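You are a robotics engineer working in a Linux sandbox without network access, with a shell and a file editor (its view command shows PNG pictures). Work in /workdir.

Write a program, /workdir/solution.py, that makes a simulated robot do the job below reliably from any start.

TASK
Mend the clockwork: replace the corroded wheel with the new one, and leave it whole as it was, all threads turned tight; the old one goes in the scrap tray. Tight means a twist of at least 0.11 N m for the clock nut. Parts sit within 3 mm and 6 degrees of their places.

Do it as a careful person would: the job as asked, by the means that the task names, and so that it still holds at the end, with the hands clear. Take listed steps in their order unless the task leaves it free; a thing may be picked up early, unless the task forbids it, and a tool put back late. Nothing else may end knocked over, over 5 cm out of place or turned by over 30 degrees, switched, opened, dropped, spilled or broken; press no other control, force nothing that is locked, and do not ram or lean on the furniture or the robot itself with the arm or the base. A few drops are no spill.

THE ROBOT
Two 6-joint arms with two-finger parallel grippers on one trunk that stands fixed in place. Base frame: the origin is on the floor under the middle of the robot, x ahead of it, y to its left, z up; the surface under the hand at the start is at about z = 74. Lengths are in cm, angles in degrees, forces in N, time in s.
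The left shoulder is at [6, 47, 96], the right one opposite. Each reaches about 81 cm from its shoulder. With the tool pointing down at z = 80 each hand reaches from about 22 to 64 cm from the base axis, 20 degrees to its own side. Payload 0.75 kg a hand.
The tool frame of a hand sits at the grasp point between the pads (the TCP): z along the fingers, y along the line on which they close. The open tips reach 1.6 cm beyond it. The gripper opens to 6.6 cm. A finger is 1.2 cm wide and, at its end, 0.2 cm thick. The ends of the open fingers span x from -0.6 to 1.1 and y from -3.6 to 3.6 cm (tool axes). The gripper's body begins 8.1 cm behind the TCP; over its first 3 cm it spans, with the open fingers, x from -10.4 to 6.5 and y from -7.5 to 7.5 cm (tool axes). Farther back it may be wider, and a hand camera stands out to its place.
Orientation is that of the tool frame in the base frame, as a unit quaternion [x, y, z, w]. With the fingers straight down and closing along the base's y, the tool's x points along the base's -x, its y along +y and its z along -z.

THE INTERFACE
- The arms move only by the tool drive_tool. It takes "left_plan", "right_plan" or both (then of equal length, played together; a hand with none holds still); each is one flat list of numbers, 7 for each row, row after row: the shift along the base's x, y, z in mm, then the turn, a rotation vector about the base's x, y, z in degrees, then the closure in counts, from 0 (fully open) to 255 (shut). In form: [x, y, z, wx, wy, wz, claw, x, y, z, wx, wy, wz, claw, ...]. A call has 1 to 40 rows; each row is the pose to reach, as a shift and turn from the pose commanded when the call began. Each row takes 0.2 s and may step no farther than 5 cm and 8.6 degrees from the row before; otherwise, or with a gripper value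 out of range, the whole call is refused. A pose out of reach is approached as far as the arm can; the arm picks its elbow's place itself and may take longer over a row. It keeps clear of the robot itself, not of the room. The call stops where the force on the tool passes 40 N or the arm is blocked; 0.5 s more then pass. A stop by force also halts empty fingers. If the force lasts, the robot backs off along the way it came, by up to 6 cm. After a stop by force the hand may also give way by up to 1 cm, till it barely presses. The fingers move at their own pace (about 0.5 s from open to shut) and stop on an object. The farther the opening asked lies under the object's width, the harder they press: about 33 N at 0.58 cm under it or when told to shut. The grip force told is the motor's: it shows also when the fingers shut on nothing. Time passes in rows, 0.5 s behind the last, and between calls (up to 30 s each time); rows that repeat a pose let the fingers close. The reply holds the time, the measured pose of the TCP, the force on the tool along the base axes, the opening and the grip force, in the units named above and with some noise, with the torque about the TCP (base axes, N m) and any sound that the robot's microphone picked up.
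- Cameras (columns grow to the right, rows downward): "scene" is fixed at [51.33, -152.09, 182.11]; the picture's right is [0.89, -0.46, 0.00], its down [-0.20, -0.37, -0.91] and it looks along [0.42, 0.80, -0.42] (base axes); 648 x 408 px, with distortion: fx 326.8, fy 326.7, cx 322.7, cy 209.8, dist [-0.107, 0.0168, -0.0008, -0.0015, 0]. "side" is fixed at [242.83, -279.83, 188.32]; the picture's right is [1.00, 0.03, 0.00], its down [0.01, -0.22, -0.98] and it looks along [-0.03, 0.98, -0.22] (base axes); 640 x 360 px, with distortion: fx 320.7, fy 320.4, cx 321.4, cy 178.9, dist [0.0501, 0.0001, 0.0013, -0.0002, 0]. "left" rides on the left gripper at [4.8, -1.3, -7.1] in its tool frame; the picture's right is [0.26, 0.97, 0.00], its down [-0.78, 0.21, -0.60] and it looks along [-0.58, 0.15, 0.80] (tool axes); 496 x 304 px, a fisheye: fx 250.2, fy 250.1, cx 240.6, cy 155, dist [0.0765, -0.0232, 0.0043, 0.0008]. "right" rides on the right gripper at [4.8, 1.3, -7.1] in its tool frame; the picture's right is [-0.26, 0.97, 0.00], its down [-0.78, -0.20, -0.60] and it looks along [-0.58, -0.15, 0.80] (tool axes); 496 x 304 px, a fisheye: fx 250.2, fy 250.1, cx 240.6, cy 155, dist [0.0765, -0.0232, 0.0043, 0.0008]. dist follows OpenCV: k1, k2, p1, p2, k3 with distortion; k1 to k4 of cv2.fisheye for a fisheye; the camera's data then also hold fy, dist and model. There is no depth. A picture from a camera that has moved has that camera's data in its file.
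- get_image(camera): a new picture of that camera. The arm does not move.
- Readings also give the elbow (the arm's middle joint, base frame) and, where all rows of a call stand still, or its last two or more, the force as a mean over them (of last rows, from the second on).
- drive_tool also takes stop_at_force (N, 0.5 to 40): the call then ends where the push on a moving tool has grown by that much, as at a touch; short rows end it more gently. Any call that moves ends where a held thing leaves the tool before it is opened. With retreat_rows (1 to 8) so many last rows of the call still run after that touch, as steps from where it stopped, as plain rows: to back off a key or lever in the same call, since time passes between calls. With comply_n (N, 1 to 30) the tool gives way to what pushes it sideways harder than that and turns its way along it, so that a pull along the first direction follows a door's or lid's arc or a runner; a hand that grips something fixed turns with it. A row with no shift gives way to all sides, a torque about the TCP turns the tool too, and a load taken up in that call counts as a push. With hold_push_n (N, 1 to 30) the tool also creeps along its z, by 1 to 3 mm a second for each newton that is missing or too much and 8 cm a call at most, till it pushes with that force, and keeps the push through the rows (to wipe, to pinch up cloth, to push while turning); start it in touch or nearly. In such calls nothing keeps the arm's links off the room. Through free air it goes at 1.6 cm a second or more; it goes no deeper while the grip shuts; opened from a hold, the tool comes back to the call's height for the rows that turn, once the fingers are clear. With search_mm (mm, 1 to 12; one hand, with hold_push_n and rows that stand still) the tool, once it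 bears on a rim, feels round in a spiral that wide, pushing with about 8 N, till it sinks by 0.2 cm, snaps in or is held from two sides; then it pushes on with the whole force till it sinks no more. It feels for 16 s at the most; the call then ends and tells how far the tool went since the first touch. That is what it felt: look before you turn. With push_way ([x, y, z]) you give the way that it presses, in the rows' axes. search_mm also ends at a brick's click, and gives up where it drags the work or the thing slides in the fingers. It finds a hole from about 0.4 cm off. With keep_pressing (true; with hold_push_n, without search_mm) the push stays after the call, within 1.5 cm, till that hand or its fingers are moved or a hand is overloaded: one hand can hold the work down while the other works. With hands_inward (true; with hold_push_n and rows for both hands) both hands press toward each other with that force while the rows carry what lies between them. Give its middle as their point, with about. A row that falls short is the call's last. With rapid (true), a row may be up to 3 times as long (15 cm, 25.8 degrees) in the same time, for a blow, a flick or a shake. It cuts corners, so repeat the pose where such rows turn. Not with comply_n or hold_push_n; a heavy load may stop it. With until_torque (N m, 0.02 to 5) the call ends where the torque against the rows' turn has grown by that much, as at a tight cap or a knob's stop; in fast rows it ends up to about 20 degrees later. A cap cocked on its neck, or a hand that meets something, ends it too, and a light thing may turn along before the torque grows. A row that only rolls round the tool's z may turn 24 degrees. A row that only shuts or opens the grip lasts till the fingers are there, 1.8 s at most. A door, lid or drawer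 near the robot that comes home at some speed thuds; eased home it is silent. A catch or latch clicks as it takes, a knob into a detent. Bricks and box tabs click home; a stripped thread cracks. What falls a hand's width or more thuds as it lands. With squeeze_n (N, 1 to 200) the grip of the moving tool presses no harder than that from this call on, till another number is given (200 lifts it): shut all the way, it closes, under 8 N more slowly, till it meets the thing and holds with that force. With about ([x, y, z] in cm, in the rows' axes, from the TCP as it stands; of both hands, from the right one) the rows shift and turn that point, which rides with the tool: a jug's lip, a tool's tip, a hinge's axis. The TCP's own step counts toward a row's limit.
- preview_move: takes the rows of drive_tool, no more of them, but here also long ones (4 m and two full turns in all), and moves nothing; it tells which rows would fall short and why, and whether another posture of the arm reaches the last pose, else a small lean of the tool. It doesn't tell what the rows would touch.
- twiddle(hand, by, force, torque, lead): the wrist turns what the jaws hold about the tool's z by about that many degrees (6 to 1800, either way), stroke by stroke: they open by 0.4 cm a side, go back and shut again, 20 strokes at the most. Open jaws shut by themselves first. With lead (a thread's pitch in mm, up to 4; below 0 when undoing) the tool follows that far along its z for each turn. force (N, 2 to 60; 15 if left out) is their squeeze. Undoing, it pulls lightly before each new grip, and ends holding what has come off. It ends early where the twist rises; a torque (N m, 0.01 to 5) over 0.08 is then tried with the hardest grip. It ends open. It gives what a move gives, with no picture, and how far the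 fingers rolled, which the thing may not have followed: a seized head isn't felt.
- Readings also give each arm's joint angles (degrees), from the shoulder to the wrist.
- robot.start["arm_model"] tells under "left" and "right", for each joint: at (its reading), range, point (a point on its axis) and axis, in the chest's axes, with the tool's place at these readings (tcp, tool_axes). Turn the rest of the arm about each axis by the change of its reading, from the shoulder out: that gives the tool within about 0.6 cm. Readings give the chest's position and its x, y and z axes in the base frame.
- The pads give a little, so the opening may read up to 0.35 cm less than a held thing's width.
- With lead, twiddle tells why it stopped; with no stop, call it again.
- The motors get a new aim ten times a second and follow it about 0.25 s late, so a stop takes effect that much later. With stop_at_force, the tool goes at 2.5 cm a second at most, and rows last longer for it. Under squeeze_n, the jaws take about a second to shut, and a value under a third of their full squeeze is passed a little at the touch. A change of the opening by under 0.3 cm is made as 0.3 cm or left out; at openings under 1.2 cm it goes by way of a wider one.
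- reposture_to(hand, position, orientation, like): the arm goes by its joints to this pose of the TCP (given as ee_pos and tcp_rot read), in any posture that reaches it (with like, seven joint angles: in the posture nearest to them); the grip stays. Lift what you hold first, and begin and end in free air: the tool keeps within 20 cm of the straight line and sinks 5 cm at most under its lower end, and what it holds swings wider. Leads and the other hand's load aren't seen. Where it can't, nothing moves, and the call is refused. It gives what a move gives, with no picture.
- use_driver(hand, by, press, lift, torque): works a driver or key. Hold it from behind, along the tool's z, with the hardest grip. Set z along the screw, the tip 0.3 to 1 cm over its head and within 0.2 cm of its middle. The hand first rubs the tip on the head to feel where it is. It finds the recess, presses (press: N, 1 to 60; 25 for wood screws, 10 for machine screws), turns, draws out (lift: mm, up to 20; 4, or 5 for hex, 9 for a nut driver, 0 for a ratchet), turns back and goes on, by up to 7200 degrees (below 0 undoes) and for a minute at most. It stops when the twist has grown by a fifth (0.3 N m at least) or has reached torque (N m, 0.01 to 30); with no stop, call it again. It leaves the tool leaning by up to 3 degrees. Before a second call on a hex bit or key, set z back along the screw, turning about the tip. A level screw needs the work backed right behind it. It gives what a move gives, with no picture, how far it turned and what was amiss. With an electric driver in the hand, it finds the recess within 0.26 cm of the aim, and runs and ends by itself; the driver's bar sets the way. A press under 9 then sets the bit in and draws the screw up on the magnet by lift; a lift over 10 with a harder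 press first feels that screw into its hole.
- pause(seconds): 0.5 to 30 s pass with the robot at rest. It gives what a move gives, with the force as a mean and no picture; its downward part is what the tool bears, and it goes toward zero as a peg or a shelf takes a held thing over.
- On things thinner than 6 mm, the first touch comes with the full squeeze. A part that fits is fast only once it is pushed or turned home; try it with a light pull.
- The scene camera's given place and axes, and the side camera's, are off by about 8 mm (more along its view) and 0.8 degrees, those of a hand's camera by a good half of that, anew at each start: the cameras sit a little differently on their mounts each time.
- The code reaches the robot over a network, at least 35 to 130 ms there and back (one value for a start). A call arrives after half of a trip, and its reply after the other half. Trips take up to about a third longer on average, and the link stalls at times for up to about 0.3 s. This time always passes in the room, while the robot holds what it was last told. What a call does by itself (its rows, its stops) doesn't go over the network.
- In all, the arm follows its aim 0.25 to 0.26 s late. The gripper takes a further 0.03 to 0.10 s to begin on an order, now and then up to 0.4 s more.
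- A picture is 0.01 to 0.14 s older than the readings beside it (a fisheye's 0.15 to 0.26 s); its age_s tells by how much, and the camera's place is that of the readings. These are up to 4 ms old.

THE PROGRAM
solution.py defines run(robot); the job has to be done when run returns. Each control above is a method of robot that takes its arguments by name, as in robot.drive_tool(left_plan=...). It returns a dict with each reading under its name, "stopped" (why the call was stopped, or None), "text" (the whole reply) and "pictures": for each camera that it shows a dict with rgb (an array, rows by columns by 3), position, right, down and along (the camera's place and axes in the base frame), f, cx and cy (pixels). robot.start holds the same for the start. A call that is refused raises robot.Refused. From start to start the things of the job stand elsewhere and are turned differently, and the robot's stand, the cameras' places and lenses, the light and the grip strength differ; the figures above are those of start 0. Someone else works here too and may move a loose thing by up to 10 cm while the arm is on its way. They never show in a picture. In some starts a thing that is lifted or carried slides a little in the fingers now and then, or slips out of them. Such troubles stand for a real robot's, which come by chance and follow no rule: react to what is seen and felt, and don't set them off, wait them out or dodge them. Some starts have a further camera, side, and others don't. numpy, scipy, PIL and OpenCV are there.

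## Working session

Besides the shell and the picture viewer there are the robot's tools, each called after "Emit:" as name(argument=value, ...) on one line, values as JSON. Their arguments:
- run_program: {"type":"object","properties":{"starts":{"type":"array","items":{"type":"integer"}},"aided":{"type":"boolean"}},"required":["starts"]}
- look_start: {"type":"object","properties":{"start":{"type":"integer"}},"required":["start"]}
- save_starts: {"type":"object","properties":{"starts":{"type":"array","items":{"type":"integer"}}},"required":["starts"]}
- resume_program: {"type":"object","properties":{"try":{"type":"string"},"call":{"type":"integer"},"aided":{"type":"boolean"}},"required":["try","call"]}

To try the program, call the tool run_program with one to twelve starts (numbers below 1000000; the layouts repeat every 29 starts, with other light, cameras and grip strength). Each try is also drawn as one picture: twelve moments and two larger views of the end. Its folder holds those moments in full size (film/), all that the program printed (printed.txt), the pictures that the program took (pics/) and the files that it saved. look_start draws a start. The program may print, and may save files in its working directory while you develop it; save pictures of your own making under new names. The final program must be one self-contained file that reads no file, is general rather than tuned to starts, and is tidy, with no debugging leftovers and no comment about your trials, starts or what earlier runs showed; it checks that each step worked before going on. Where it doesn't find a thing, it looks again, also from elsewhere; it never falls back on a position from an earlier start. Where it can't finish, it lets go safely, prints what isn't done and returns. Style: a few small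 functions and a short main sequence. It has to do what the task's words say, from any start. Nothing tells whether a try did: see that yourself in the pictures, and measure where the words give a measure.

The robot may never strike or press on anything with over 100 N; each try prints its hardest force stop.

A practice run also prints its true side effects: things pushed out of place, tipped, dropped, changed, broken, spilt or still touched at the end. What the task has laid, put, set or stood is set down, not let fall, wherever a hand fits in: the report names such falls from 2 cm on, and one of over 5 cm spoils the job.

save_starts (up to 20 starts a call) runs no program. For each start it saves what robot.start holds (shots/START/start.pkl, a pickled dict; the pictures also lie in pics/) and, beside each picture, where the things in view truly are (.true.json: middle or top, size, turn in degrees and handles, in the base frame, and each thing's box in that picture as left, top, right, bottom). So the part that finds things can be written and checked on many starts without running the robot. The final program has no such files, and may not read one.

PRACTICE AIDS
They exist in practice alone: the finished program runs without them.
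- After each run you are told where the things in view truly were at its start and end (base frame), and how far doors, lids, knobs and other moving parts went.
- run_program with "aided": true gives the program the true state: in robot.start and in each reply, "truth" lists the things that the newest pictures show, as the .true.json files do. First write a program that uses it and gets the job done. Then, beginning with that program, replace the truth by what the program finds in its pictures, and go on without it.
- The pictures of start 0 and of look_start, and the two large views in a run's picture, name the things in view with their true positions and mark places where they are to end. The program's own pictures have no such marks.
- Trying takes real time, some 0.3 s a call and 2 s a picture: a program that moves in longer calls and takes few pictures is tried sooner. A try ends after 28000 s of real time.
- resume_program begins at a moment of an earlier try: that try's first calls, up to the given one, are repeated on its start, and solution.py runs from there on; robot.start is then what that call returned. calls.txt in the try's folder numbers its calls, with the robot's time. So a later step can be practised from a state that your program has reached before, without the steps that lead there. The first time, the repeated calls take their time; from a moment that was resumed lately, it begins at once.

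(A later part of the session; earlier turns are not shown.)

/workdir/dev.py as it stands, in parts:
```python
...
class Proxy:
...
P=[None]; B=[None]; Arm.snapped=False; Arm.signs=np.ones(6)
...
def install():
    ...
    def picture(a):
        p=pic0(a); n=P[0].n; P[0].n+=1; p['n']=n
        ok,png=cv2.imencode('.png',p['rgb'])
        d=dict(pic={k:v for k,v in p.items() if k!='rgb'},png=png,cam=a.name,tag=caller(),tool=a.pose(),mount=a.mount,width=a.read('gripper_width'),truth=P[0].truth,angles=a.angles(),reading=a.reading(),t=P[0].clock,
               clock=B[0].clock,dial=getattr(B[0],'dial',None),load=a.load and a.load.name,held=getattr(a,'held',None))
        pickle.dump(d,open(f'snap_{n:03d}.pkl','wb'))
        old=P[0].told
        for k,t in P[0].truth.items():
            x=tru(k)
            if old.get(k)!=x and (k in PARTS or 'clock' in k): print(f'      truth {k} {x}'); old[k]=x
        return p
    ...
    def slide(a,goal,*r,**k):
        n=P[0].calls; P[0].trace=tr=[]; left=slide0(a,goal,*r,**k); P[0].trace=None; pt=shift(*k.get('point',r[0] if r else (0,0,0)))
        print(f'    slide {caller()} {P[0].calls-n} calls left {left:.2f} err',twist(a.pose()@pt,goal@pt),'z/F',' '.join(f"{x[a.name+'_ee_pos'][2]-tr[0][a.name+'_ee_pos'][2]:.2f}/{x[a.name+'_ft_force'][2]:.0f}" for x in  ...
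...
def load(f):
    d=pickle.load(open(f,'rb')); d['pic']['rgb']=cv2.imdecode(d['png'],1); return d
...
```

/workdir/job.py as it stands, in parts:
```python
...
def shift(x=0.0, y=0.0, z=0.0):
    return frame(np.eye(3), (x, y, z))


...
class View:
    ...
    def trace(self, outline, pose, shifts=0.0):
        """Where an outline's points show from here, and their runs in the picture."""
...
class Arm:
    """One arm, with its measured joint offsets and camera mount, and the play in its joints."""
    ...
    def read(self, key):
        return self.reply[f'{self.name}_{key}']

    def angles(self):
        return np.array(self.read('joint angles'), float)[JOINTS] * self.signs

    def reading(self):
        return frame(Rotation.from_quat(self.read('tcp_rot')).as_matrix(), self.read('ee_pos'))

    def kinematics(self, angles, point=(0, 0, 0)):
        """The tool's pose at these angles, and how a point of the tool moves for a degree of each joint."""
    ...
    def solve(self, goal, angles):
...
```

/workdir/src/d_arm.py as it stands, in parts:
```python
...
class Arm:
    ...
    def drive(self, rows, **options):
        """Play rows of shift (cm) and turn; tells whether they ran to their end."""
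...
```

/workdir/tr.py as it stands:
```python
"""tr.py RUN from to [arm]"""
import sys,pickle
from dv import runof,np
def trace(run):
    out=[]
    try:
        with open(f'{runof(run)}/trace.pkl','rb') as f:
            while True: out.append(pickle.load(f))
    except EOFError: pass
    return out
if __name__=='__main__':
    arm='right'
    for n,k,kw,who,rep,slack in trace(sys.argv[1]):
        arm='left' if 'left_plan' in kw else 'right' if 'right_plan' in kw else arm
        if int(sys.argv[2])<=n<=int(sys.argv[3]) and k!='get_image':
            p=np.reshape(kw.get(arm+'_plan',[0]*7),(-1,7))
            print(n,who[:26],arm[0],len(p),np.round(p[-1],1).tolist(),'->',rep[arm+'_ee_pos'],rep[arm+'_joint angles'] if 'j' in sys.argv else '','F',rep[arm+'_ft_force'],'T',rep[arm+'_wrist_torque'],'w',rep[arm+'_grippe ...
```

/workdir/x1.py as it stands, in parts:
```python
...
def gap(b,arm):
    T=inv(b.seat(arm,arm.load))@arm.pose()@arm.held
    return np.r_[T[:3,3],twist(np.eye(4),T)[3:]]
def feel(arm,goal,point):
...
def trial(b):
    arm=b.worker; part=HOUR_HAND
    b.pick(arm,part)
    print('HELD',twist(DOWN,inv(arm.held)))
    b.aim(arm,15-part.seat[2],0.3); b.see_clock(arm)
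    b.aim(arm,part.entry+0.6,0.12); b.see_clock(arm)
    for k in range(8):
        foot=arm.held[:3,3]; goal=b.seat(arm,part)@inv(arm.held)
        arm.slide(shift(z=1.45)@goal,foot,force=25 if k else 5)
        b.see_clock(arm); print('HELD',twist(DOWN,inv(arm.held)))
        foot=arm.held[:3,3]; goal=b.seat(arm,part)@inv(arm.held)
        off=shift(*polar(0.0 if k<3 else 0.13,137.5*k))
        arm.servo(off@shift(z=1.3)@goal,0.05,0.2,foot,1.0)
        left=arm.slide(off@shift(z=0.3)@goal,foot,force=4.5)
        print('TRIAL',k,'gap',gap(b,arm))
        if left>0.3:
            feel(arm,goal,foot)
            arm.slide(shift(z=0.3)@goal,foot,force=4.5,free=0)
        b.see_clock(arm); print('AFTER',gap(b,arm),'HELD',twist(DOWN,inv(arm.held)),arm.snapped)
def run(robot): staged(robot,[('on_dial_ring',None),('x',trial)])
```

```bash
cd /workdir && cat > t10.py <<'P'
import sys,pickle
from tr import trace
from job import *
np.set_printoptions(suppress=True,precision=2,linewidth=200)
class R: pass
def rows(run,start,name):
    r=R(); r.start=pickle.load(open(f'shots/{start}/start.pkl','rb')); a=Arm(r,name); out=[]
    for n,k,kw,who,rep,slack in trace(run):
        if name+'_plan' not in kw: continue
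        a.reply=rep; q=a.solve(a.reading(),a.angles()); J=a.kinematics(q)[1]
        F=np.array(a.read('ft_force')); T=np.array(a.read('wrist_torque'))
        tau=np.degrees(J[:3].T@F)/100+J[3:].T@T
        p=np.reshape(kw[name+'_plan'],(-1,7))[-1]
        dq=np.linalg.solve(J,np.r_[p[:3]/10,p[3:6]])
        out.append(dict(n=n,who=who,q=q,tau=tau,dq=dq,F=F,T=T,w=a.read('gripper_width'),stopped=rep['stopped'],slack=slack[name=='right'],pos=a.reading()[:3,3],p=p,J=J,rows=len(kw[name+'_plan'])//7))
    return out
if __name__=='__main__':
    o=rows(sys.argv[1],int(sys.argv[2]),'right')
    for a,b in zip(o,o[1:]):
        if int(sys.argv[3])<=b['n']<=int(sys.argv[4]):
            print(b['n'],b['who'][6:20].ljust(14),'cmd',b['dq'],'went',b['q']-a['q'],'tau',b['tau'],'sl',b['slack'][:3])
P
python3 t10.py 46 14 14 125
```

```text
14 grip<grab      cmd [ 0.  0.  0.  0.  0. -0.] went [ 0.05  0.01 -0.05 -0.15  0.07  0.16] tau [0.01 0.01 0.92 0.08 0.51 0.05] sl [-0.27  0.8  -0.38]
15 move<pick      cmd [-0.1  -7.02 -1.19  0.67  6.25 -0.15] went [-0.07 -6.24 -0.75  0.6   6.14 -0.56] tau [ 0.53  0.99  0.68  0.18  0.06 -0.01] sl [-0.27  0.8  -0.38]
17 move<travel    cmd [  0.    -8.48 -16.71   0.04  25.19   0.06] went [ -0.07 -12.47 -11.42   0.17  24.05  -0.  ] tau [-0.31  0.97  0.84 -0.15  0.09  0.04] sl [-0.3  -0.8  -0.38]
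18 move<travel    cmd [  25.46  163.36 -313.46   -0.39  149.84   24.06] went [ 37.41  38.44 -65.13  -0.63  24.61  35.92] tau [ 0.43  1.25  1.62  0.17  1.39 -0.08] sl [-0.23 -0.8  -0.38]
19 move<travel    cmd [-1.12  3.66  0.88  0.85 -0.95 -1.13] went [-0.94  2.51  2.81  0.52 -1.95 -0.77] tau [-0.2  -0.64 -0.74 -0.12 -0.55  0.03] sl [ 0.31  0.8  -0.38]
20 nudge<servo    cmd [ 1.07  4.26 -9.14  0.08  4.86  0.98] went [ 0.64  3.67 -7.44  0.01  4.17  0.57] tau [-0.17  0.52  1.32 -0.12  1.65 -0.05] sl [-0.31  0.8   0.38]
22 nudge<servo    cmd [-0.81 -1.    1.8  -0.09 -0.8  -1.4 ] went [-0.37 -0.75  2.27  0.15 -1.2  -0.93] tau [ 0.25 -1.17 -1.39  0.09 -1.18  0.01] sl [ 0.31  0.8  -0.38]
23 nudge<servo    cmd [ 0.74 -0.17  0.96  0.06 -0.79  0.77] went [ 0.2  -0.23  0.8  -0.08 -0.64  0.18] tau [-0.19 -0.09 -0.25 -0.12 -0.28 -0.04] sl [-0.31 -0.8   0.38]
25 nudge<slide    cmd [-0.7   0.09  0.37 -0.06 -0.46 -0.87] went [-0.14  0.22 -0.23  0.06 -0.08 -0.13] tau [ 0.18  0.09 -0.    0.09 -0.05  0.02] sl [ 0.31 -0.8   0.38]
26 nudge<slide    cmd [ 0.04 -0.17  0.53 -0.01 -0.36 -0.14] went [-0.02 -0.04  0.48 -0.   -0.44 -0.03] tau [-0.09 -0.78 -1.11  0.   -1.03  0.07] sl [-0.31  0.8   0.38]
27 nudge<slide    cmd [ 0.04 -0.47  1.4  -0.01 -0.93 -0.14] went [-0.01 -0.56  1.92 -0.   -1.19 -0.37] tau [ 0.38 -0.56 -1.18  0.12 -1.26  0.03] sl [-0.31 -0.8   0.38]
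28 nudge<slide    cmd [ 0.04  0.18  0.27  0.04 -0.43  0.85] went [ 0.04  0.    0.74 -0.16 -0.73  0.12] tau [ 0.04 -0.84 -1.53 -0.   -1.52 -0.04] sl [-0.27 -0.8   0.38]
29 nudge<slide    cmd [ 0.63  0.06  0.42  0.03 -0.5   0.2 ] went [ 0.27 -0.23  0.54  0.08 -0.56  0.51] tau [-0.04 -0.88 -1.08 -0.02 -0.85 -0.06] sl [-0.22 -0.8   0.38]
30 nudge<slide    cmd [-0.82 -0.17  0.81 -0.07 -0.63 -0.96] went [-0.24 -0.04  0.75 -0.09 -0.62 -0.14] tau [-0.15 -0.7  -1.27  0.   -1.23  0.03] sl [ 0.31 -0.8   0.38]
31 nudge<slide    cmd [ 0.06 -0.14  0.76 -0.01 -0.62 -0.22] went [-0.05  0.1  -0.   -0.09 -0.01 -0.41] tau [-0.   -1.3  -1.38  0.03 -0.95  0.01] sl [-0.31 -0.8   0.38]
32 nudge<slide    cmd [ 0.71 -0.01  0.49  0.06 -0.49  0.9 ] went [ 0.09 -0.21  0.82  0.15 -0.79  0.1 ] tau [-0.23 -0.79 -1.01 -0.15 -0.8  -0.08] sl [-0.25 -0.8   0.38]
33 nudge<slide    cmd [-0.03 -0.21  0.89  0.   -0.67  0.12] went [ 0.17 -0.15  1.18 -0.04 -0.79  0.27] tau [-0.37 -0.11 -0.98 -0.17 -1.21 -0.03] sl [ 0.31 -0.8   0.38]
34 nudge<slide    cmd [-0.77  0.3   0.25 -0.06 -0.54 -0.77] went [-0.37 -0.    1.54  0.06 -1.46 -0.27] tau [-0.09 -0.91 -1.56 -0.04 -1.38  0.09] sl [ 0.31 -0.8   0.38]
36 nudge<servo    cmd [-0.08  0.08 -0.   -0.02 -0.09 -0.5 ] went [-0.09  0.1  -0.11 -0.03  0.02 -0.55] tau [ 0.59  0.06 -0.63  0.18 -0.84  0.04] sl [-0.31 -0.8   0.38]
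37 nudge<slide    cmd [ 0.19 -0.02  0.52  0.01 -0.5   0.19] went [ 0.01 -0.62  1.33 -0.03 -1.03  0.  ] tau [-0.2  -2.47 -2.68 -0.01 -1.75  0.01] sl [-0.31  0.8   0.35]
38 nudge<slide    cmd [ 0.17  0.04  0.44  0.01 -0.49  0.17] went [ 0.   -0.2   0.4  -0.02 -0.36  0.  ] tau [-0.24 -3.34 -2.42 -0.05 -0.87 -0.03] sl [-0.12 -0.8   0.38]
39 nudge          cmd [-0.41  0.09 -0.01 -0.03 -0.07 -0.41] went [-0.03  0.19 -0.38  0.08  0.27 -0.14] tau [-0.04 -2.6  -1.59  0.03 -0.29  0.05] sl [ 0.05 -0.8   0.38]
40 nudge          cmd [ 0.72 -0.9   2.38  0.05 -1.48  0.91] went [ 0.   -0.7   1.36 -0.02 -0.98  0.22] tau [-0.33 -4.68 -3.56 -0.06 -1.34 -0.01] sl [-0.31 -0.72 -0.38]
41 nudge          cmd [-0.67 -0.28  0.37 -0.04 -0.08 -0.74] went [-0.02 -0.1   0.2   0.07 -0.18 -0.13] tau [ 0.67 -4.03 -3.1   0.29 -1.22  0.03] sl [ 0.31 -0.8   0.38]
42 nudge          cmd [ 0.07  0.28 -0.04  0.   -0.24  0.07] went [ 0.   -0.19  0.39 -0.02 -0.36  0.  ] tau [ 0.2  -4.67 -3.42  0.12 -1.17  0.01] sl [-0.31 -0.8   0.38]
43 nudge          cmd [ 0.64 -0.51  0.81  0.04 -0.31  0.73] went [ 0.01 -0.71  1.36 -0.02 -0.98  0.34] tau [-0.6  -4.49 -3.78 -0.17 -1.72 -0.02] sl [-0.24 -0.8   0.38]
44 nudge          cmd [-0.72  0.69 -0.89 -0.05  0.2  -1.  ] went [ 0.02  0.01 -0.02 -0.01  0.01 -0.21] tau [ 0.17 -0.9   0.57  0.07  1.21  0.02] sl [ 0.31 -0.8   0.38]
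45 nudge          cmd [ 0.72 -0.31  0.9   0.04 -0.6   0.71] went [-0.    0.12 -0.22  0.02  0.26  0.23] tau [-0.45 -2.83 -1.16 -0.12  0.42 -0.06] sl [-0.31 -0.13 -0.38]
46 nudge          cmd [-0.64  0.25 -0.68 -0.04  0.43 -0.93] went [-0.02 -0.07  0.13  0.06 -0.14 -0.48] tau [-0.2  -4.59 -2.91  0.02 -0.59  0.02] sl [ 0.31 -0.46  0.38]
47 nudge          cmd [-0.08  0.73 -0.4   0.01 -0.31  0.75] went [ 0.04 -0.08  0.14 -0.1  -0.3   0.04] tau [-0.08 -3.71 -0.88  0.04  1.33 -0.06] sl [-0.31 -0.22 -0.28]
48 nudge          cmd [ 0.74 -0.38 -0.28  0.04  0.66  0.95] went [-0.03  0.17 -0.32  0.04  0.31  0.78] tau [-0.27 -1.37  0.28 -0.04  1.17 -0.01] sl [-0.31  0.8  -0.38]
49 nudge          cmd [-0.75 -0.05  0.25 -0.05 -0.21 -1.38] went [-0.01 -0.09  0.18  0.06 -0.17 -0.59] tau [ 0.1  -2.29 -0.57  0.07  0.77  0.03] sl [ 0.31 -0.8   0.38]
50 nudge          cmd [ 0.68 -0.08  0.41  0.04 -0.34  0.68] went [ 0.02 -0.14  0.29 -0.08 -0.22  0.14] tau [-1.02 -6.24 -3.9  -0.27 -0.73 -0.07] sl [-0.31  0.8  -0.38]
51 nudge          cmd [ 0.08 -0.82  1.36 -0.01 -0.56 -0.72] went [ 0.02 -0.75  1.45 -0.05 -1.18 -0.11] tau [-0.86 -5.87 -4.29 -0.18 -1.41  0.07] sl [ 0.31 -0.8   0.38]
52 nudge          cmd [-0.77  0.76 -1.12 -0.03  0.39 -0.18] went [-0.03  0.36 -0.71  0.09  0.59 -0.37] tau [-0.25 -2.06 -0.03 -0.03  1.19  0.03] sl [ 0.31 -0.8   0.38]
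53 nudge          cmd [ 0.79 -0.44  0.72  0.04 -0.28  1.12] went [ 0.03  0.01 -0.01 -0.06  0.09  0.37] tau [-0.32 -3.27 -1.31 -0.05  0.42 -0.02] sl [-0.31  0.8  -0.38]
54 nudge          cmd [-0.71 -0.67  1.23 -0.03 -0.55 -0.76] went [-0.02 -0.44  0.86  0.05 -0.67 -0.15] tau [-0.09 -5.68 -4.41  0.1  -1.68  0.09] sl [ 0.31 -0.8   0.38]
55 nudge          cmd [ 0.32  1.37 -1.16  0.02 -0.21  0.72] went [ 0.03  0.29 -0.58 -0.06  0.38  0.5 ] tau [-0.25 -6.17 -1.38 -0.02  2.18 -0.08] sl [-0.31 -0.8   0.38]
56 nudge          cmd [ 0.47 -0.43 -0.16 -0.    0.55 -0.85] went [-0.    0.5  -0.95  0.03  0.78 -0.22] tau [-0.6  -2.77 -0.12 -0.08  1.57  0.06] sl [ 0.01  0.8  -0.38]
57 nudge          cmd [-0.84 -0.07 -0.16 -0.03  0.25 -0.37] went [-0.    0.03 -0.07 -0.02  0.04 -0.8 ] tau [ 0.28 -2.48 -0.92  0.18  0.43  0.05] sl [ 0.31  0.8  -0.38]
58 nudge          cmd [ 0.76  0.59 -0.89  0.05  0.31  1.44] went [ 0.04  0.01 -0.03 -0.07 -0.06  0.72] tau [-0.56 -2.92 -0.94 -0.14  0.73 -0.06] sl [-0.31  0.68 -0.38]
59 nudge          cmd [-0.03 -0.92 -0.12 -0.    1.04 -0.02] went [ 0.16  0.41 -0.81  0.03  1.3   0.52] tau [-0.27  0.02  0.49 -0.1   0.58 -0.03] sl [ 0.31  0.8  -0.38]
60 nudge          cmd [-0.96  1.66 -2.99 -0.08  1.33 -1.37] went [-0.17  0.59 -1.09  0.12  0.49 -0.96] tau [0.13 0.87 1.91 0.05 1.78 0.03] sl [ 0.31  0.8  -0.38]
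61 nudge          cmd [ 0.78  0.28 -0.31  0.08  0.03  1.21] went [ 0.19  1.14 -1.74 -0.08  1.09  0.77] tau [ 0.16  1.08  1.92  0.04  1.7  -0.01] sl [-0.31  0.8  -0.38]
62 slide          cmd [ 0.    0.03  0.42 -0.   -0.45 -0.  ] went [ 0.01 -0.1   0.21  0.06 -0.37  0.12] tau [ 0.08 -0.33  0.52 -0.02  0.92 -0.04] sl [ 0.31  0.8  -0.38]
63 slide          cmd [-0.    0.03  0.42 -0.   -0.45 -0.  ] went [-0.03  0.06 -0.03 -0.   -0.02 -0.03] tau [-0.83 -0.89 -0.04 -0.28  0.61 -0.02] sl [ 0.31  0.8  -0.38]
64 slide          cmd [ 0.    0.04  0.4   0.   -0.44 -0.  ] went [-0.02 -0.22  0.77 -0.02 -0.71 -0.02] tau [-0.3  -1.53 -0.35 -0.12  0.62 -0.06] sl [ 0.31  0.8  -0.38]
65 slide          cmd [-0.    0.04  0.39  0.   -0.44 -0.  ] went [-0.02  0.35 -0.24  0.02  0.05 -0.02] tau [ 0.19 -2.05 -0.7   0.02  0.52 -0.08] sl [0.31 0.8  0.38]
67 nudge<slide    cmd [-0.68  0.93 -3.02 -0.01  2.13  0.33] went [-0.08  0.61 -1.23  0.2   0.92  0.17] tau [ 0.71  1.12  2.27  0.18  2.15 -0.06] sl [0.31 0.8  0.38]
68 nudge<slide    cmd [-0.07 -0.15 -0.54 -0.    0.69 -0.06] went [-0.02  0.12 -0.49  0.02  0.53  0.1 ] tau [ 0.73  1.84  2.42  0.21  1.87 -0.05] sl [-0.31  0.8  -0.38]
69 nudge<slide    cmd [-0.05 -0.07 -0.52 -0.    0.59 -0.04] went [-0.06 -0.08 -0.38  0.07  0.37 -0.05] tau [ 0.42  1.27  2.    0.18  1.72 -0.02] sl [-0.31  0.8  -0.38]
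70 nudge<slide    cmd [-0.02 -0.1  -0.59 -0.    0.69 -0.01] went [-0.2   0.36 -1.64 -0.    1.28  0.05] tau [ 0.46  1.57  2.04  0.17  1.64 -0.  ] sl [-0.31  0.8  -0.38]
71 nudge<slide    cmd [ 0.78 -0.23 -0.67  0.06  0.88  0.8 ] went [ 0.11  0.03 -0.81  0.04  0.94  0.58] tau [-0.4   1.02  1.57 -0.13  1.4  -0.01] sl [-0.31  0.8  -0.38]
73 move<servo     cmd [ 0.57 -4.45  7.22 -1.3  -5.47 -1.23] went [ 0.73 -3.69  7.12 -1.38 -5.56 -0.84] tau [-0.3  -0.65 -2.12 -0.09 -2.12  0.05] sl [ 0.31  0.47 -0.38]
74 nudge<servo    cmd [-0.7   0.22 -0.66  0.06  0.48  0.85] went [-0.24  0.04 -0.08  0.02  0.2   0.33] tau [ 0.26  0.62 -0.31  0.1  -0.79 -0.04] sl [ 0.31 -0.8   0.38]
75 nudge<servo    cmd [ 0.82 -0.06  0.07 -0.06 -0.04 -0.72] went [ 0.31  0.13 -0.38 -0.36  0.69 -0.26] tau [-0.11  1.27  1.09 -0.09  0.5   0.05] sl [-0.31  0.8  -0.38]
76 nudge<servo    cmd [-0.12  0.6  -0.61  0.05  0.05  0.92] went [ 0.02 -0.08  0.13  0.03 -0.62  0.48] tau [-0.5   1.4   1.19 -0.16  0.54 -0.08] sl [ 0.31  0.76 -0.38]
77 nudge<servo    cmd [-0.17 -1.24  3.64 -0.04 -2.42 -0.79] went [-0.04 -0.81  3.06  0.06 -2.33 -0.25] tau [-0.25 -0.5  -2.21 -0.06 -2.27  0.02] sl [ 0.21 -0.8  -0.38]
78 nudge<servo    cmd [-0.38  0.88 -1.93  0.05  1.08  0.7 ] went [ 0.    0.13 -0.82  0.02  0.85  0.11] tau [ 0.33  1.07  1.19  0.06  0.74 -0.06] sl [ 0.03 -0.8   0.38]
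79 nudge<servo    cmd [-0.03  0.55 -1.49 -0.    0.94 -0.04] went [-0.21  0.02 -1.08  0.11  0.56  0.24] tau [ 0.1   1.26  1.56  0.03  1.06 -0.04] sl [-0.31  0.8  -0.38]
80 nudge<servo    cmd [ 0.78 -0.75  1.44 -0.06 -0.73 -0.97] went [ 0.21  0.14 -0.49  0.08  0.43 -0.71] tau [-0.2   0.37  0.18 -0.08 -0.    0.07] sl [-0.31  0.8  -0.38]
81 nudge<servo    cmd [-0.76 -0.83  3.2   0.05 -2.34  0.92] went [ 0.09 -0.78  3.19 -0.08 -2.48  0.45] tau [ 0.37 -2.54 -3.17  0.12 -2.11 -0.04] sl [ 0.31 -0.8  -0.38]
82 nudge<servo    cmd [-0.77  0.89 -1.78 -0.03  0.89 -0.77] went [-0.47  0.19 -0.96  0.16  0.91 -0.37] tau [1.3  1.28 2.08 0.48 1.61 0.01] sl [ 0.31 -0.8   0.38]
83 nudge<servo    cmd [ 0.85  0.45 -0.87  0.03  0.42  0.84] went [ 0.02  0.01 -0.63 -0.12  0.23  0.37] tau [ 0.16  0.88  1.94  0.09  1.73 -0.04] sl [-0.31  0.8  -0.38]
84 nudge<servo    cmd [ 0.28 -0.28  0.15 -0.04  0.11 -0.73] went [ 0.07 -0.14  0.26 -0.09 -0.2   0.08] tau [-0.42  1.09  1.48 -0.09  1.05  0.02] sl [ 0.31  0.8  -0.38]
85 nudge<servo    cmd [ 0.23  0.85 -1.92 -0.04  1.04 -0.77] went [ 0.35  0.39 -1.32 -0.1   0.86 -0.8 ] tau [-0.14  0.91  2.1  -0.03  1.92  0.04] sl [0.31 0.55 0.38]
86 nudge<servo    cmd [-0.74 -0.88  1.45  0.07 -0.52  1.29] went [-0.23 -0.05  0.68 -0.07 -0.53  0.7 ] tau [ 0.12 -0.87 -1.65  0.08 -1.41 -0.02] sl [ 0.31  0.8  -0.38]
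87 nudge<servo    cmd [ 0.78  0.15 -0.73  0.03  0.58  0.77] went [0.17 0.   0.05 0.07 0.44 0.63] tau [ 0.15  1.36  1.12  0.04  0.46 -0.03] sl [-0.31 -0.22  0.38]
88 nudge<slide    cmd [-0.02 -0.31  1.2  -0.07 -0.92 -1.21] went [ 0.05 -0.01  0.03  0.08  0.04 -0.52] tau [-0.33  0.86  0.89 -0.14  0.53  0.05] sl [ 0.31 -0.1  -0.28]
89 nudge<slide    cmd [-0.75  0.31  0.33  0.   -0.63 -0.16] went [-0.24 -0.05  0.92 -0.01 -1.61 -0.35] tau [ 0.41 -1.56 -1.91  0.18 -1.26  0.04] sl [ 0.31 -0.38  0.38]
90 nudge<slide    cmd [ 0.74 -0.5   1.45  0.02 -0.93  0.86] went [-0.04 -0.52  1.32 -0.01 -0.96  0.31] tau [-0.12 -3.01 -2.78 -0.07 -1.37 -0.02] sl [-0.31 -0.8   0.38]
91 nudge<slide    cmd [ 0.17 -0.2   0.86  0.   -0.66  0.18] went [-0.02 -0.17  0.32  0.07 -0.24  0.09] tau [-0.74 -2.75 -2.55 -0.25 -1.2  -0.04] sl [ 0.31 -0.8   0.38]
92 nudge<slide    cmd [ 0.17 -0.17  0.81 -0.03 -0.66 -0.81] went [ 0.06 -0.65  1.24 -0.12 -0.99  0.08] tau [-0.22 -4.07 -3.74 -0.05 -1.77  0.06] sl [ 0.31 -0.8   0.38]
93 nudge          cmd [ 0.1   0.07 -0.01 -0.01 -0.06 -0.24] went [ 0.07  0.12 -0.27 -0.07  0.23 -0.39] tau [-0.45 -2.96 -1.57 -0.12 -0.05  0.04] sl [ 0.31 -0.8   0.38]
94 nudge          cmd [ 0.19  0.05 -0.14  0.03  0.12  0.95] went [ 0.   -0.05  0.1  -0.   -0.05  0.  ] tau [-0.55 -3.29 -2.27 -0.25 -0.57 -0.07] sl [ 0.31 -0.72  0.35]
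95 nudge          cmd [ 0.04  0.4  -0.7   0.01  0.3   0.16] went [ 0.28  0.31 -0.35 -0.1   0.55  0.62] tau [-1.01 -0.27  1.04 -0.39  1.36 -0.03] sl [ 0.31 -0.7   0.25]
96 nudge          cmd [-0.74  0.76 -1.23 -0.03  0.45 -0.98] went [-0.01  0.22 -0.45 -0.    0.22 -0.36] tau [-0.56 -0.29  2.07 -0.24  2.52  0.06] sl [ 0.31  0.8  -0.38]
97 nudge          cmd [-0.04 -0.66  0.81  0.03 -0.14  0.71] went [-0.04  0.22 -0.41  0.02  0.34  0.07] tau [-0.23 -0.34  0.45 -0.15  0.73 -0.04] sl [-0.31  0.8  -0.38]
98 nudge          cmd [-0.19  0.2  -0.16 -0.03 -0.06 -0.83] went [-0.17 -0.07  0.13  0.38 -0.19 -0.53] tau [ 0.2  -1.87 -0.84  0.09  0.2  -0.  ] sl [-0.31  0.8  -0.38]
99 nudge          cmd [ 0.26  0.33 -0.53  0.03  0.21  0.96] went [ 0.04 -0.09  0.16 -0.08 -0.15  0.51] tau [-0.16 -2.21 -0.68 -0.05  0.62 -0.03] sl [-0.31  0.8  -0.38]
100 nudge          cmd [-0.35 -0.55  0.01 -0.03  0.52 -0.84] went [ 0.02  0.12 -0.22 -0.07  0.19  0.03] tau [-0.16  0.16  0.34 -0.02  0.28  0.02] sl [-0.04  0.8  -0.38]
101 nudge          cmd [-0.14 -0.18  0.98 -0.01 -0.81 -0.26] went [-0.03 -0.09  0.19  0.06 -0.19 -0.49] tau [ 0.42 -4.01 -2.94  0.2  -0.87  0.01] sl [-0.31  0.25 -0.36]
102 nudge          cmd [ 0.7  -0.03 -0.31  0.04  0.36  1.05] went [-0.    0.02  0.1  -0.03  0.29  0.46] tau [-0.72  1.27  1.93 -0.31  1.43 -0.03] sl [-0.31 -0.8   0.38]
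103 nudge          cmd [-0.78  1.65 -3.71 -0.03  2.05 -0.91] went [-0.08  1.1  -2.9   0.07  1.71 -0.21] tau [0.64 1.28 2.32 0.24 1.94 0.02] sl [0.31 0.8  0.38]
104 nudge          cmd [ 0.69  0.14  0.01  0.02 -0.15  0.69] went [ 0.02  0.1  -0.15 -0.07  0.14  0.25] tau [-0.54  0.78  1.86 -0.2   1.74 -0.06] sl [-0.31  0.8  -0.38]
105 nudge          cmd [ 0.1  -1.89  1.56 -0.04  0.3  -0.79] went [ 0.23 -0.    0.13 -0.04  0.29 -0.23] tau [-0.35 -0.64 -1.94 -0.06 -1.92  0.07] sl [ 0.31  0.8  -0.38]
106 nudge          cmd [-0.98  0.43  0.03  0.01 -0.45 -0.15] went [-0.21 -0.3   1.05 -0.03 -0.91 -0.43] tau [ 0.32 -1.67 -2.6   0.14 -1.99  0.05] sl [ 0.31 -0.8   0.38]
107 nudge          cmd [ 0.82  0.23  0.13  0.05 -0.34  1.28] went [ 0.   -0.02  0.03  0.01 -0.    0.46] tau [-0.34 -0.19 -0.48 -0.12 -0.43 -0.04] sl [-0.31 -0.8   0.38]
108 nudge          cmd [-0.7   0.13 -0.78 -0.03  0.64 -0.73] went [-0.09  0.04 -0.08  0.18  0.18  0.13] tau [ 0.16  0.23 -0.23  0.05 -0.4   0.04] sl [ 0.31 -0.62  0.38]
109 nudge          cmd [ 0.03  1.06 -1.81 -0.04  0.73 -0.88] went [-0.03  0.02 -0.72  0.01  0.13 -0.6 ] tau [-0.21  1.32  2.15 -0.    1.69  0.03] sl [-0.31  0.8  -0.37]
110 nudge          cmd [ 0.82 -0.66 -0.18  0.05  0.86  1.17] went [ 0.34 -0.12 -0.22 -0.1   0.84  0.34] tau [-0.19  1.53  1.56 -0.1   0.87 -0.07] sl [-0.29  0.8  -0.38]
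111 nudge          cmd [-1.08 -0.51  0.84 -0.03 -0.34 -0.79] went [-0.5   0.27 -0.48  0.01  0.37 -0.04] tau [0.39 0.98 0.69 0.15 0.19 0.01] sl [ 0.31  0.05 -0.38]
112 nudge          cmd [ 1.01  2.54 -5.42  0.03  2.89  0.87] went [ 0.17  1.33 -4.51 -0.1   2.94  0.37] tau [-0.58  1.29  2.7  -0.14  2.58 -0.  ] sl [-0.31  0.8   0.38]
113 nudge          cmd [ 0.15 -2.67  3.06 -0.05 -0.42 -0.89] went [ 0.42 -0.6   1.03  0.03 -0.11 -0.61] tau [ 0.18 -0.4  -2.08  0.03 -2.35  0.02] sl [ 0.31  0.8  -0.38]
114 nudge          cmd [-1.12  0.24 -0.09  0.06 -0.11  0.76] went [-0.64 -0.19  0.29  0.07 -0.19  0.4 ] tau [ 0.09 -0.82 -1.91  0.04 -1.83 -0.04] sl [ 0.31 -0.8   0.38]
115 nudge          cmd [ 1.2  -0.54  1.11 -0.01 -0.59  0.18] went [ 0.77 -0.53  1.51 -0.14 -0.95  0.2 ] tau [-0.13 -0.84 -2.17 -0.04 -2.07 -0.02] sl [-0.31 -0.72  0.38]
116 nudge          cmd [-1.22 -0.66  1.49 -0.04 -0.84 -1.06] went [-0.76 -0.88  1.79  0.05 -1.01 -0.53] tau [ 0.35 -0.94 -2.47  0.19 -2.35  0.04] sl [ 0.31 -0.8   0.38]
117 slide          cmd [ 0.    0.04  0.4  -0.   -0.44  0.01] went [-0.06  0.01  0.13 -0.02 -0.3  -0.18] tau [-0.13 -1.02 -2.13 -0.03 -1.87  0.05] sl [-0.31 -0.8   0.38]
118 slide          cmd [ 0.    0.04  0.39 -0.   -0.44  0.01] went [-0.01 -0.22  0.61  0.   -0.39  0.11] tau [ 0.29 -1.86 -2.73  0.08 -2.05  0.03] sl [-0.31 -0.8   0.38]
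119 slide          cmd [ 0.    0.05  0.38 -0.   -0.43  0.01] went [ 0.01 -0.33  0.68  0.05 -0.6  -0.1 ] tau [ 0.53 -2.31 -2.87  0.23 -1.9   0.06] sl [-0.31 -0.8   0.38]
120 slide          cmd [ 0.    0.05  0.38 -0.   -0.43  0.01] went [ 0.01  0.03 -0.08  0.06 -0.2   0.  ] tau [ 0.45 -0.9  -1.51  0.16 -1.19  0.04] sl [-0.31 -0.8   0.38]
121 slide          cmd [-0.    0.06  0.36 -0.   -0.42  0.01] went [ 0.05 -0.11  1.08  0.09 -0.89 -0.06] tau [ 0.79 -1.47 -2.34  0.28 -1.79  0.04] sl [-0.31 -0.8   0.38]
122 slide          cmd [-0.    0.07  0.35 -0.   -0.42  0.01] went [ 0.03  0.08  0.2  -0.07 -0.2   0.04] tau [ 0.45 -1.16 -2.11  0.21 -1.71 -0.  ] sl [-0.31 -0.8   0.38]
123 slide          cmd [-0.    0.08  0.33 -0.   -0.41  0.01] went [-0.   -0.12  0.71 -0.   -0.59  0.  ] tau [ 0.43 -1.29 -2.11  0.15 -1.6   0.04] sl [-0.31 -0.8   0.38]
124 slide          cmd [ 0.    0.08  0.33 -0.   -0.41  0.01] went [-0.02 -0.07  0.25  0.06 -0.44  0.09] tau [ 0.12 -1.33 -1.86  0.05 -1.28 -0.  ] sl [-0.31 -0.8   0.38]
125 slide          cmd [ 0.    0.08  0.33 -0.   -0.41  0.01] went [ 0.04 -0.01  0.2  -0.09 -0.27 -0.06] tau [ 0.01 -1.7  -2.01  0.03 -1.22  0.05] sl [-0.31 -0.8   0.38]
```

```bash
cd /workdir && python3 tr.py 46 19 38 j | cut -c1-190; python3 tr.py 46 66 90 j | cut -c1-190
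```

```text
19 drive<move<travel r 4 [4.7, -7.2, -40.9, -2.2, 3.0, 0.1, 255.0] -> [41.74, -2.99, 90.84] [50.7, 55.3, 0.0, 29.7, 0.7, 98.6, 51.3] F [2.1, 2.1, 0.9] T [-0.06, -0.03, -0.03] w 1.98 32.4 
20 drive<nudge<servo r 1 [-6.2, 9.7, 3.8, 0.0, 0.0, 0.2, 255.0] -> [41.46, -2.33, 90.98] [51.3, 58.7, 0.0, 22.8, 0.7, 102.4, 51.9] F [-4.9, -6.8, -0.2] T [-0.02, -0.05, 0.05] w 1.98 32.8 
22 drive<nudge<servo r 1 [5.6, -6.2, 0.8, 0.0, 0.0, 0.6, 255.0] -> [41.62, -2.63, 90.58] [51.0, 58.3, 0.0, 24.4, 0.7, 101.6, 51.0] F [3.5, 5.1, 1.5] T [-0.02, 0.01, -0.01] w 1.98 33.1 
23 drive<nudge<servo r 1 [-5.8, 4.8, -3.2, -0.0, -0.0, -0.0, 255.0] -> [41.5, -2.51, 90.4] [51.1, 58.2, 0.0, 24.9, 0.7, 101.2, 51.1] F [1.4, 1.1, 0.1] T [-0.08, 0.0, 0.04] w 1.98 32.9 
25 drive<nudge<slide r 1 [5.8, -4.1, -2.9, 0.0, 0.0, 0.2, 255.0] -> [41.64, -2.53, 90.29] [51.1, 58.3, 0.0, 25.1, 0.7, 100.9, 51.0] F [0.1, 0.7, -0.1] T [-0.04, 0.06, -0.02] w 1.98 33.0 
26 drive<nudge<slide r 1 [-0.3, 0.1, -1.0, 0.0, 0.0, 0.2, 255.0] -> [41.67, -2.53, 90.08] [51.0, 58.0, 0.0, 25.9, 0.7, 100.3, 51.0] F [3.5, 4.3, 0.9] T [-0.04, 0.05, -0.07] w 1.98 33.0 
27 drive<nudge<slide r 1 [-0.6, -0.1, -2.5, 0.0, 0.0, 0.2, 255.0] -> [41.62, -2.61, 89.66] [51.0, 57.8, 0.0, 27.1, 0.7, 99.5, 50.5] F [3.5, 5.5, 0.3] T [-0.03, 0.0, -0.03] w 1.98 32.9 
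28 drive<nudge<slide r 1 [-0.1, 0.7, -3.2, -0.0, -0.0, -0.8, 255.0] -> [41.65, -2.6, 89.27] [51.0, 57.7, 0.0, 28.2, 0.7, 98.5, 50.7] F [4.9, 6.1, 0.6] T [-0.03, 0.01, 0.04] w 1.98 32.9 
29 drive<nudge<slide r 1 [-4.7, 4.2, -2.8, 0.0, 0.0, 0.4, 255.0] -> [41.45, -2.37, 89.22] [51.3, 57.6, 0.0, 28.4, 0.7, 98.1, 51.3] F [3.0, 3.5, 1.1] T [-0.04, 0.04, 0.06] w 1.98 33.1 
30 drive<nudge<slide r 1 [6.5, -5.4, -2.5, 0.0, 0.0, 0.1, 255.0] -> [41.65, -2.55, 88.87] [51.0, 57.5, 0.0, 29.2, 0.6, 97.5, 51.0] F [4.2, 4.9, 0.5] T [-0.01, 0.06, -0.03] w 1.98 33.0 
31 drive<nudge<slide r 1 [-0.5, 0.3, -2.5, 0.0, 0.0, 0.3, 255.0] -> [41.71, -2.61, 88.77] [51.0, 57.5, 0.0, 29.4, 0.6, 97.3, 50.6] F [3.2, 4.0, 1.7] T [-0.02, 0.04, -0.01] w 1.98 33.1 
32 drive<nudge<slide r 1 [-5.6, 4.6, -2.5, -0.0, -0.0, -0.2, 255.0] -> [41.62, -2.49, 88.55] [51.1, 57.4, 0.0, 30.1, 0.6, 96.7, 50.8] F [3.1, 3.0, 0.9] T [-0.06, -0.01, 0.08] w 1.98 33.0 
33 drive<nudge<slide r 1 [0.0, -0.5, -2.5, -0.0, -0.0, -0.2, 255.0] -> [41.44, -2.47, 88.09] [51.3, 57.2, 0.0, 31.4, 0.6, 95.8, 51.0] F [4.4, 4.4, -0.6] T [-0.05, -0.01, 0.03] w 1.98 33.1 
34 drive<nudge<slide r 1 [6.5, -4.5, -4.4, -0.0, -0.0, -0.0, 255.0] -> [41.7, -2.7, 87.29] [50.9, 57.1, 0.0, 33.0, 0.7, 94.2, 50.8] F [4.6, 5.7, 0.6] T [-0.08, 0.01, -0.09] w 1.98 33.2 
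36 drive<nudge<servo r 1 [0.8, -0.4, -0.8, 0.0, 0.0, 0.4, 255.0] -> [41.79, -2.75, 87.25] [50.8, 57.2, 0.0, 33.0, 0.7, 94.2, 50.2] F [1.9, 4.1, -0.7] T [-0.06, -0.01, -0.04] w 1.98 33.0 
37 drive<nudge<slide r 1 [-1.6, 1.2, -2.5, -0.0, -0.0, -0.0, 255.0] -> [41.78, -2.76, 87.18] [50.8, 56.8, 0.0, 33.8, 0.7, 93.5, 50.2] F [6.1, 7.0, 3.0] T [-0.02, 0.07, -0.01] w 1.98 32.7 
38 drive<nudge<slide r 1 [-1.3, 1.1, -2.8, -0.0, -0.0, -0.0, 255.0] -> [41.79, -2.75, 87.17] [50.8, 56.6, 0.0, 34.3, 0.7, 93.1, 50.2] F [3.2, 3.2, 5.1] T [0.05, 0.0, 0.03] w 1.98 33.0 
67 drive<nudge<slide r 1 [6.5, -2.8, 6.3, -0.1, -0.0, -1.0, 255.0] -> [41.72, -2.54, 86.47] [50.9, 57.6, 0.0, 33.7, 0.9, 93.0, 51.0] F [-7.8, -7.9, -0.2] T [0.02, -0.05, 0.06] w 1.98 33.0 
68 drive<nudge<slide r 1 [0.4, -0.6, 4.4, -0.0, -0.0, -0.0, 255.0] -> [41.71, -2.57, 86.61] [50.9, 57.9, 0.0, 32.8, 1.0, 93.8, 51.0] F [-7.0, -6.8, -1.7] T [0.02, -0.03, 0.05] w 1.98 33.3 
69 drive<nudge<slide r 1 [0.3, -0.4, 3.5, -0.0, -0.0, -0.0, 255.0] -> [41.75, -2.58, 86.89] [50.8, 58.0, 0.0, 32.2, 1.1, 94.4, 51.0] F [-6.2, -6.6, -0.9] T [0.09, 0.0, 0.02] w 1.98 33.2 
70 drive<nudge<slide r 1 [0.0, -0.3, 4.1, -0.0, -0.0, -0.0, 255.0] -> [41.95, -2.66, 87.38] [50.6, 58.1, 0.0, 31.0, 1.1, 95.3, 51.0] F [-5.9, -6.0, -1.5] T [0.02, 0.01, 0.0] w 1.98 33.1 
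71 drive<nudge<slide r 1 [-6.5, 4.6, 5.8, -0.0, -0.0, -0.0, 255.0] -> [41.82, -2.63, 87.78] [50.7, 58.1, 0.0, 30.2, 1.1, 96.3, 51.6] F [-4.0, -6.1, -0.8] T [0.04, 0.0, 0.01] w 1.98 32.5 
73 drive<move<servo r 4 [-1.3, 0.1, 6.8, 1.3, -2.7, 1.9, 255.0] -> [41.62, -2.48, 87.76] [51.4, 54.5, 0.0, 37.1, -0.2, 90.8, 50.7] F [7.2, 8.3, -0.3] T [-0.06, 0.05, -0.05] w 1.98 32.9 
74 drive<nudge<servo r 1 [5.6, -3.9, 1.3, -0.0, 0.0, -1.6, 255.0] -> [41.77, -2.66, 87.76] [51.2, 54.6, 0.0, 37.0, -0.2, 91.1, 51.0] F [2.0, 3.1, -1.7] T [0.05, -0.01, 0.04] w 1.98 32.9 
75 drive<nudge<servo r 1 [-6.2, 5.0, 0.3, 0.0, -0.0, 1.5, 255.0] -> [41.55, -2.64, 87.83] [51.5, 54.6, 0.0, 36.9, -0.5, 91.5, 50.8] F [-1.7, -2.3, -1.9] T [-0.01, -0.09, -0.05] w 1.98 33.6 
76 drive<nudge<servo r 1 [1.6, 0.3, -2.8, -0.0, 0.0, -1.0, 255.0] -> [41.64, -2.48, 87.83] [51.5, 54.5, 0.0, 36.9, -0.5, 91.0, 51.2] F [-1.1, -3.0, -2.1] T [0.06, 0.0, 0.08] w 1.98 33.4 
77 drive<nudge<servo r 1 [-0.8, -3.9, -6.6, 0.0, -0.0, 0.6, 255.0] -> [41.53, -2.65, 87.05] [51.5, 53.8, 0.0, 39.9, -0.6, 88.8, 51.1] F [7.4, 8.6, -0.9] T [0.01, 0.02, -0.02] w 1.98 32.8 
78 drive<nudge<servo r 1 [4.1, -0.5, 1.3, -0.0, 0.0, -1.1, 255.0] -> [41.52, -2.65, 87.35] [51.5, 53.9, 0.0, 39.1, -0.6, 89.5, 51.2] F [-2.7, -2.6, -1.3] T [-0.03, -0.02, 0.06] w 1.98 33.2 
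79 drive<nudge<servo r 1 [1.1, 0.9, 2.3, -0.0, 0.0, -0.0, 255.0] -> [41.78, -2.6, 87.89] [51.3, 54.0, 0.0, 38.0, -0.4, 90.2, 51.4] F [-3.6, -4.3, -1.5] T [0.04, -0.03, 0.04] w 1.98 33.1 
80 drive<nudge<servo r 1 [-6.9, 3.4, 0.0, 0.0, -0.0, 1.8, 255.0] -> [41.6, -2.44, 88.01] [51.5, 53.9, 0.0, 37.8, -0.3, 90.4, 50.6] F [0.3, 0.0, -0.6] T [-0.05, 0.0, -0.07] w 1.98 33.3 
81 drive<nudge<servo r 1 [3.9, -6.8, -8.4, -0.0, 0.0, -1.7, 255.0] -> [41.42, -2.57, 87.13] [51.6, 53.1, 0.0, 41.1, -0.4, 87.8, 51.0] F [6.2, 8.7, 2.8] T [0.01, 0.01, 0.04] w 1.98 33.0 
82 drive<nudge<servo r 1 [7.5, -3.1, 0.4, -0.0, 0.0, -0.0, 255.0] -> [41.75, -2.81, 87.44] [51.1, 53.2, 0.0, 40.2, -0.3, 88.7, 50.7] F [-7.1, -5.1, -1.1] T [0.06, -0.03, -0.01] w 1.98 33.0 
83 drive<nudge<servo r 1 [-5.9, 6.2, -0.0, 0.0, -0.0, 0.0, 255.0] -> [41.86, -2.7, 87.76] [51.1, 53.3, 0.0, 39.4, -0.3, 89.0, 51.1] F [-5.7, -6.7, -0.3] T [0.04, 0.02, 0.04] w 1.98 33.3 
84 drive<nudge<servo r 1 [-2.4, 1.2, 2.1, 0.0, -0.0, 1.0, 255.0] -> [41.82, -2.68, 87.76] [51.2, 53.3, 0.0, 39.5, -0.4, 89.0, 51.2] F [-2.9, -4.7, -1.2] T [0.06, 0.01, -0.02] w 1.98 33.3 
85 drive<nudge<servo r 1 [-0.4, 3.1, 1.4, 0.0, -0.0, 1.0, 255.0] -> [41.66, -2.38, 88.06] [51.5, 53.6, 0.0, 38.2, -0.5, 89.8, 50.4] F [-6.0, -7.8, -0.3] T [0.03, -0.03, -0.04] w 1.98 33.0 
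86 drive<nudge<servo r 1 [4.1, -6.3, 1.3, -0.0, 0.0, -2.0, 255.0] -> [41.82, -2.58, 87.76] [51.3, 53.6, 0.0, 38.9, -0.6, 89.2, 51.1] F [4.3, 5.6, 0.5] T [0.04, 0.04, 0.02] w 1.98 33.5 
87 drive<nudge<servo r 1 [-5.8, 5.2, 2.3, -0.0, 0.0, -0.0, 255.0] -> [41.56, -2.59, 87.74] [51.5, 53.6, 0.0, 38.9, -0.6, 89.7, 51.8] F [-1.8, -1.9, -2.1] T [0.03, -0.04, 0.03] w 1.98 33.2 
88 drive<nudge<slide r 1 [-0.2, -0.9, -3.1, 0.0, -0.0, 1.2, 255.0] -> [41.48, -2.56, 87.73] [51.6, 53.6, 0.0, 38.9, -0.4, 89.7, 51.2] F [-1.2, -2.3, -1.1] T [-0.05, -0.02, -0.05] w 1.98 32.9
89 drive<nudge<slide r 1 [6.1, -4.3, -4.8, -0.0, 0.0, -0.6, 255.0] -> [41.81, -2.54, 87.29] [51.3, 53.5, 0.0, 39.9, -0.5, 88.1, 50.9] F [3.5, 5.6, 1.8] T [-0.01, 0.05, -0.04] w 1.98 32.5 
90 drive<nudge<slide r 1 [-6.8, 3.5, -2.5, -0.0, 0.0, -0.1, 255.0] -> [41.79, -2.64, 87.12] [51.3, 53.1, 0.0, 41.1, -0.5, 87.2, 51.2] F [4.6, 5.3, 4.2] T [-0.01, 0.0, 0.02] w 1.98 32.9 
```

```bash
cd /workdir && python3 - <<'P'
s=open('x1.py').read()
s=s.replace("""            feel(arm,goal,foot)
            arm.slide(shift(z=0.3)@goal,foot,force=4.5,free=0)
""","""            t=P[0].clock
            arm.drive([np.zeros(6)]*2,hold_push_n=(2,4,1,3)[k%4],search_mm=4,push_way=[0,0,-1])
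            print('SEARCHED',(2,4,1,3)[k%4],P[0].clock-t,gap(b,arm),arm.read('ft_force'))
""").replace("0.0 if k<3 else 0.13","0.13").replace("left=arm.slide(off@shift(z=0.3)@goal,foot,force=4.5)","left=1").replace("0.05,0.2,foot,1.0","0.08,0.25,foot,1.5")
open('x2.py','w').write(s)
P
cp x2.py solution.py
```

```text
(no output)
```

Emit:
resume_program(try="044_start14", call=616, aided=true)

```text
start 14: the program ran to its end; ended at 935 s after 129 calls; force stops 0; side effects: hour hand is still touched; picture: runs/047_start14/film.png
truly, at the start (base frame, cm): clock movement middle [41.1, -1.9, 80.8], turned -89.0 degrees; hour wheel middle [41.1, -1.9, 83.3], turned -89.0 degrees; new wheel middle [50.9, 19.9, 74.9], turned -102.0 degrees; dial ring middle [41.8, -1.9, 83.2], turned -89.0 degrees; minute hand middle [44.4, -1.8, 85.8], turned -89.0 degrees; hour hand middle [43.4, -1.9, 84.7], turned -89.0 degrees; clock nut middle [41.1, -1.9, 87.1], turned -89.0 degrees; corroded wheel middle [38.0, 1.0, 81.7], turned -89.0 degrees; scrap tray top [43.7, -24.1, 74.4], turned -33.0 degrees; scrap tray middle [43.7, -24.1, 75.2], turned -33.0 degrees
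truly, at the end (base frame, cm): clock movement middle [41.1, -1.9, 80.8], turned -89.0 degrees; hour wheel middle [41.1, -1.9, 83.3], turned -92.0 degrees; new wheel middle [38.0, 1.0, 81.7], turned -84.0 degrees; dial ring middle [41.8, -1.9, 83.2], turned -88.0 degrees; minute hand middle [31.1, -22.3, 74.5], turned -12.0 degrees; hour hand middle [43.4, -1.8, 84.9], turned -88.0 degrees; clock nut middle [44.2, -47.6, 74.7], turned -28.0 degrees; corroded wheel middle [43.8, -23.9, 75.3], turned 165.0 degrees; scrap tray top [43.7, -24.1, 74.4], turned -33.0 degrees; scrap tray middle [43.7, -24.1, 75.2], turned -33.0 degrees; leaflet middle [74.1, 9.5, 87.3], turned 90.0 degrees
done x  calls 129 pics 20 real 314
```

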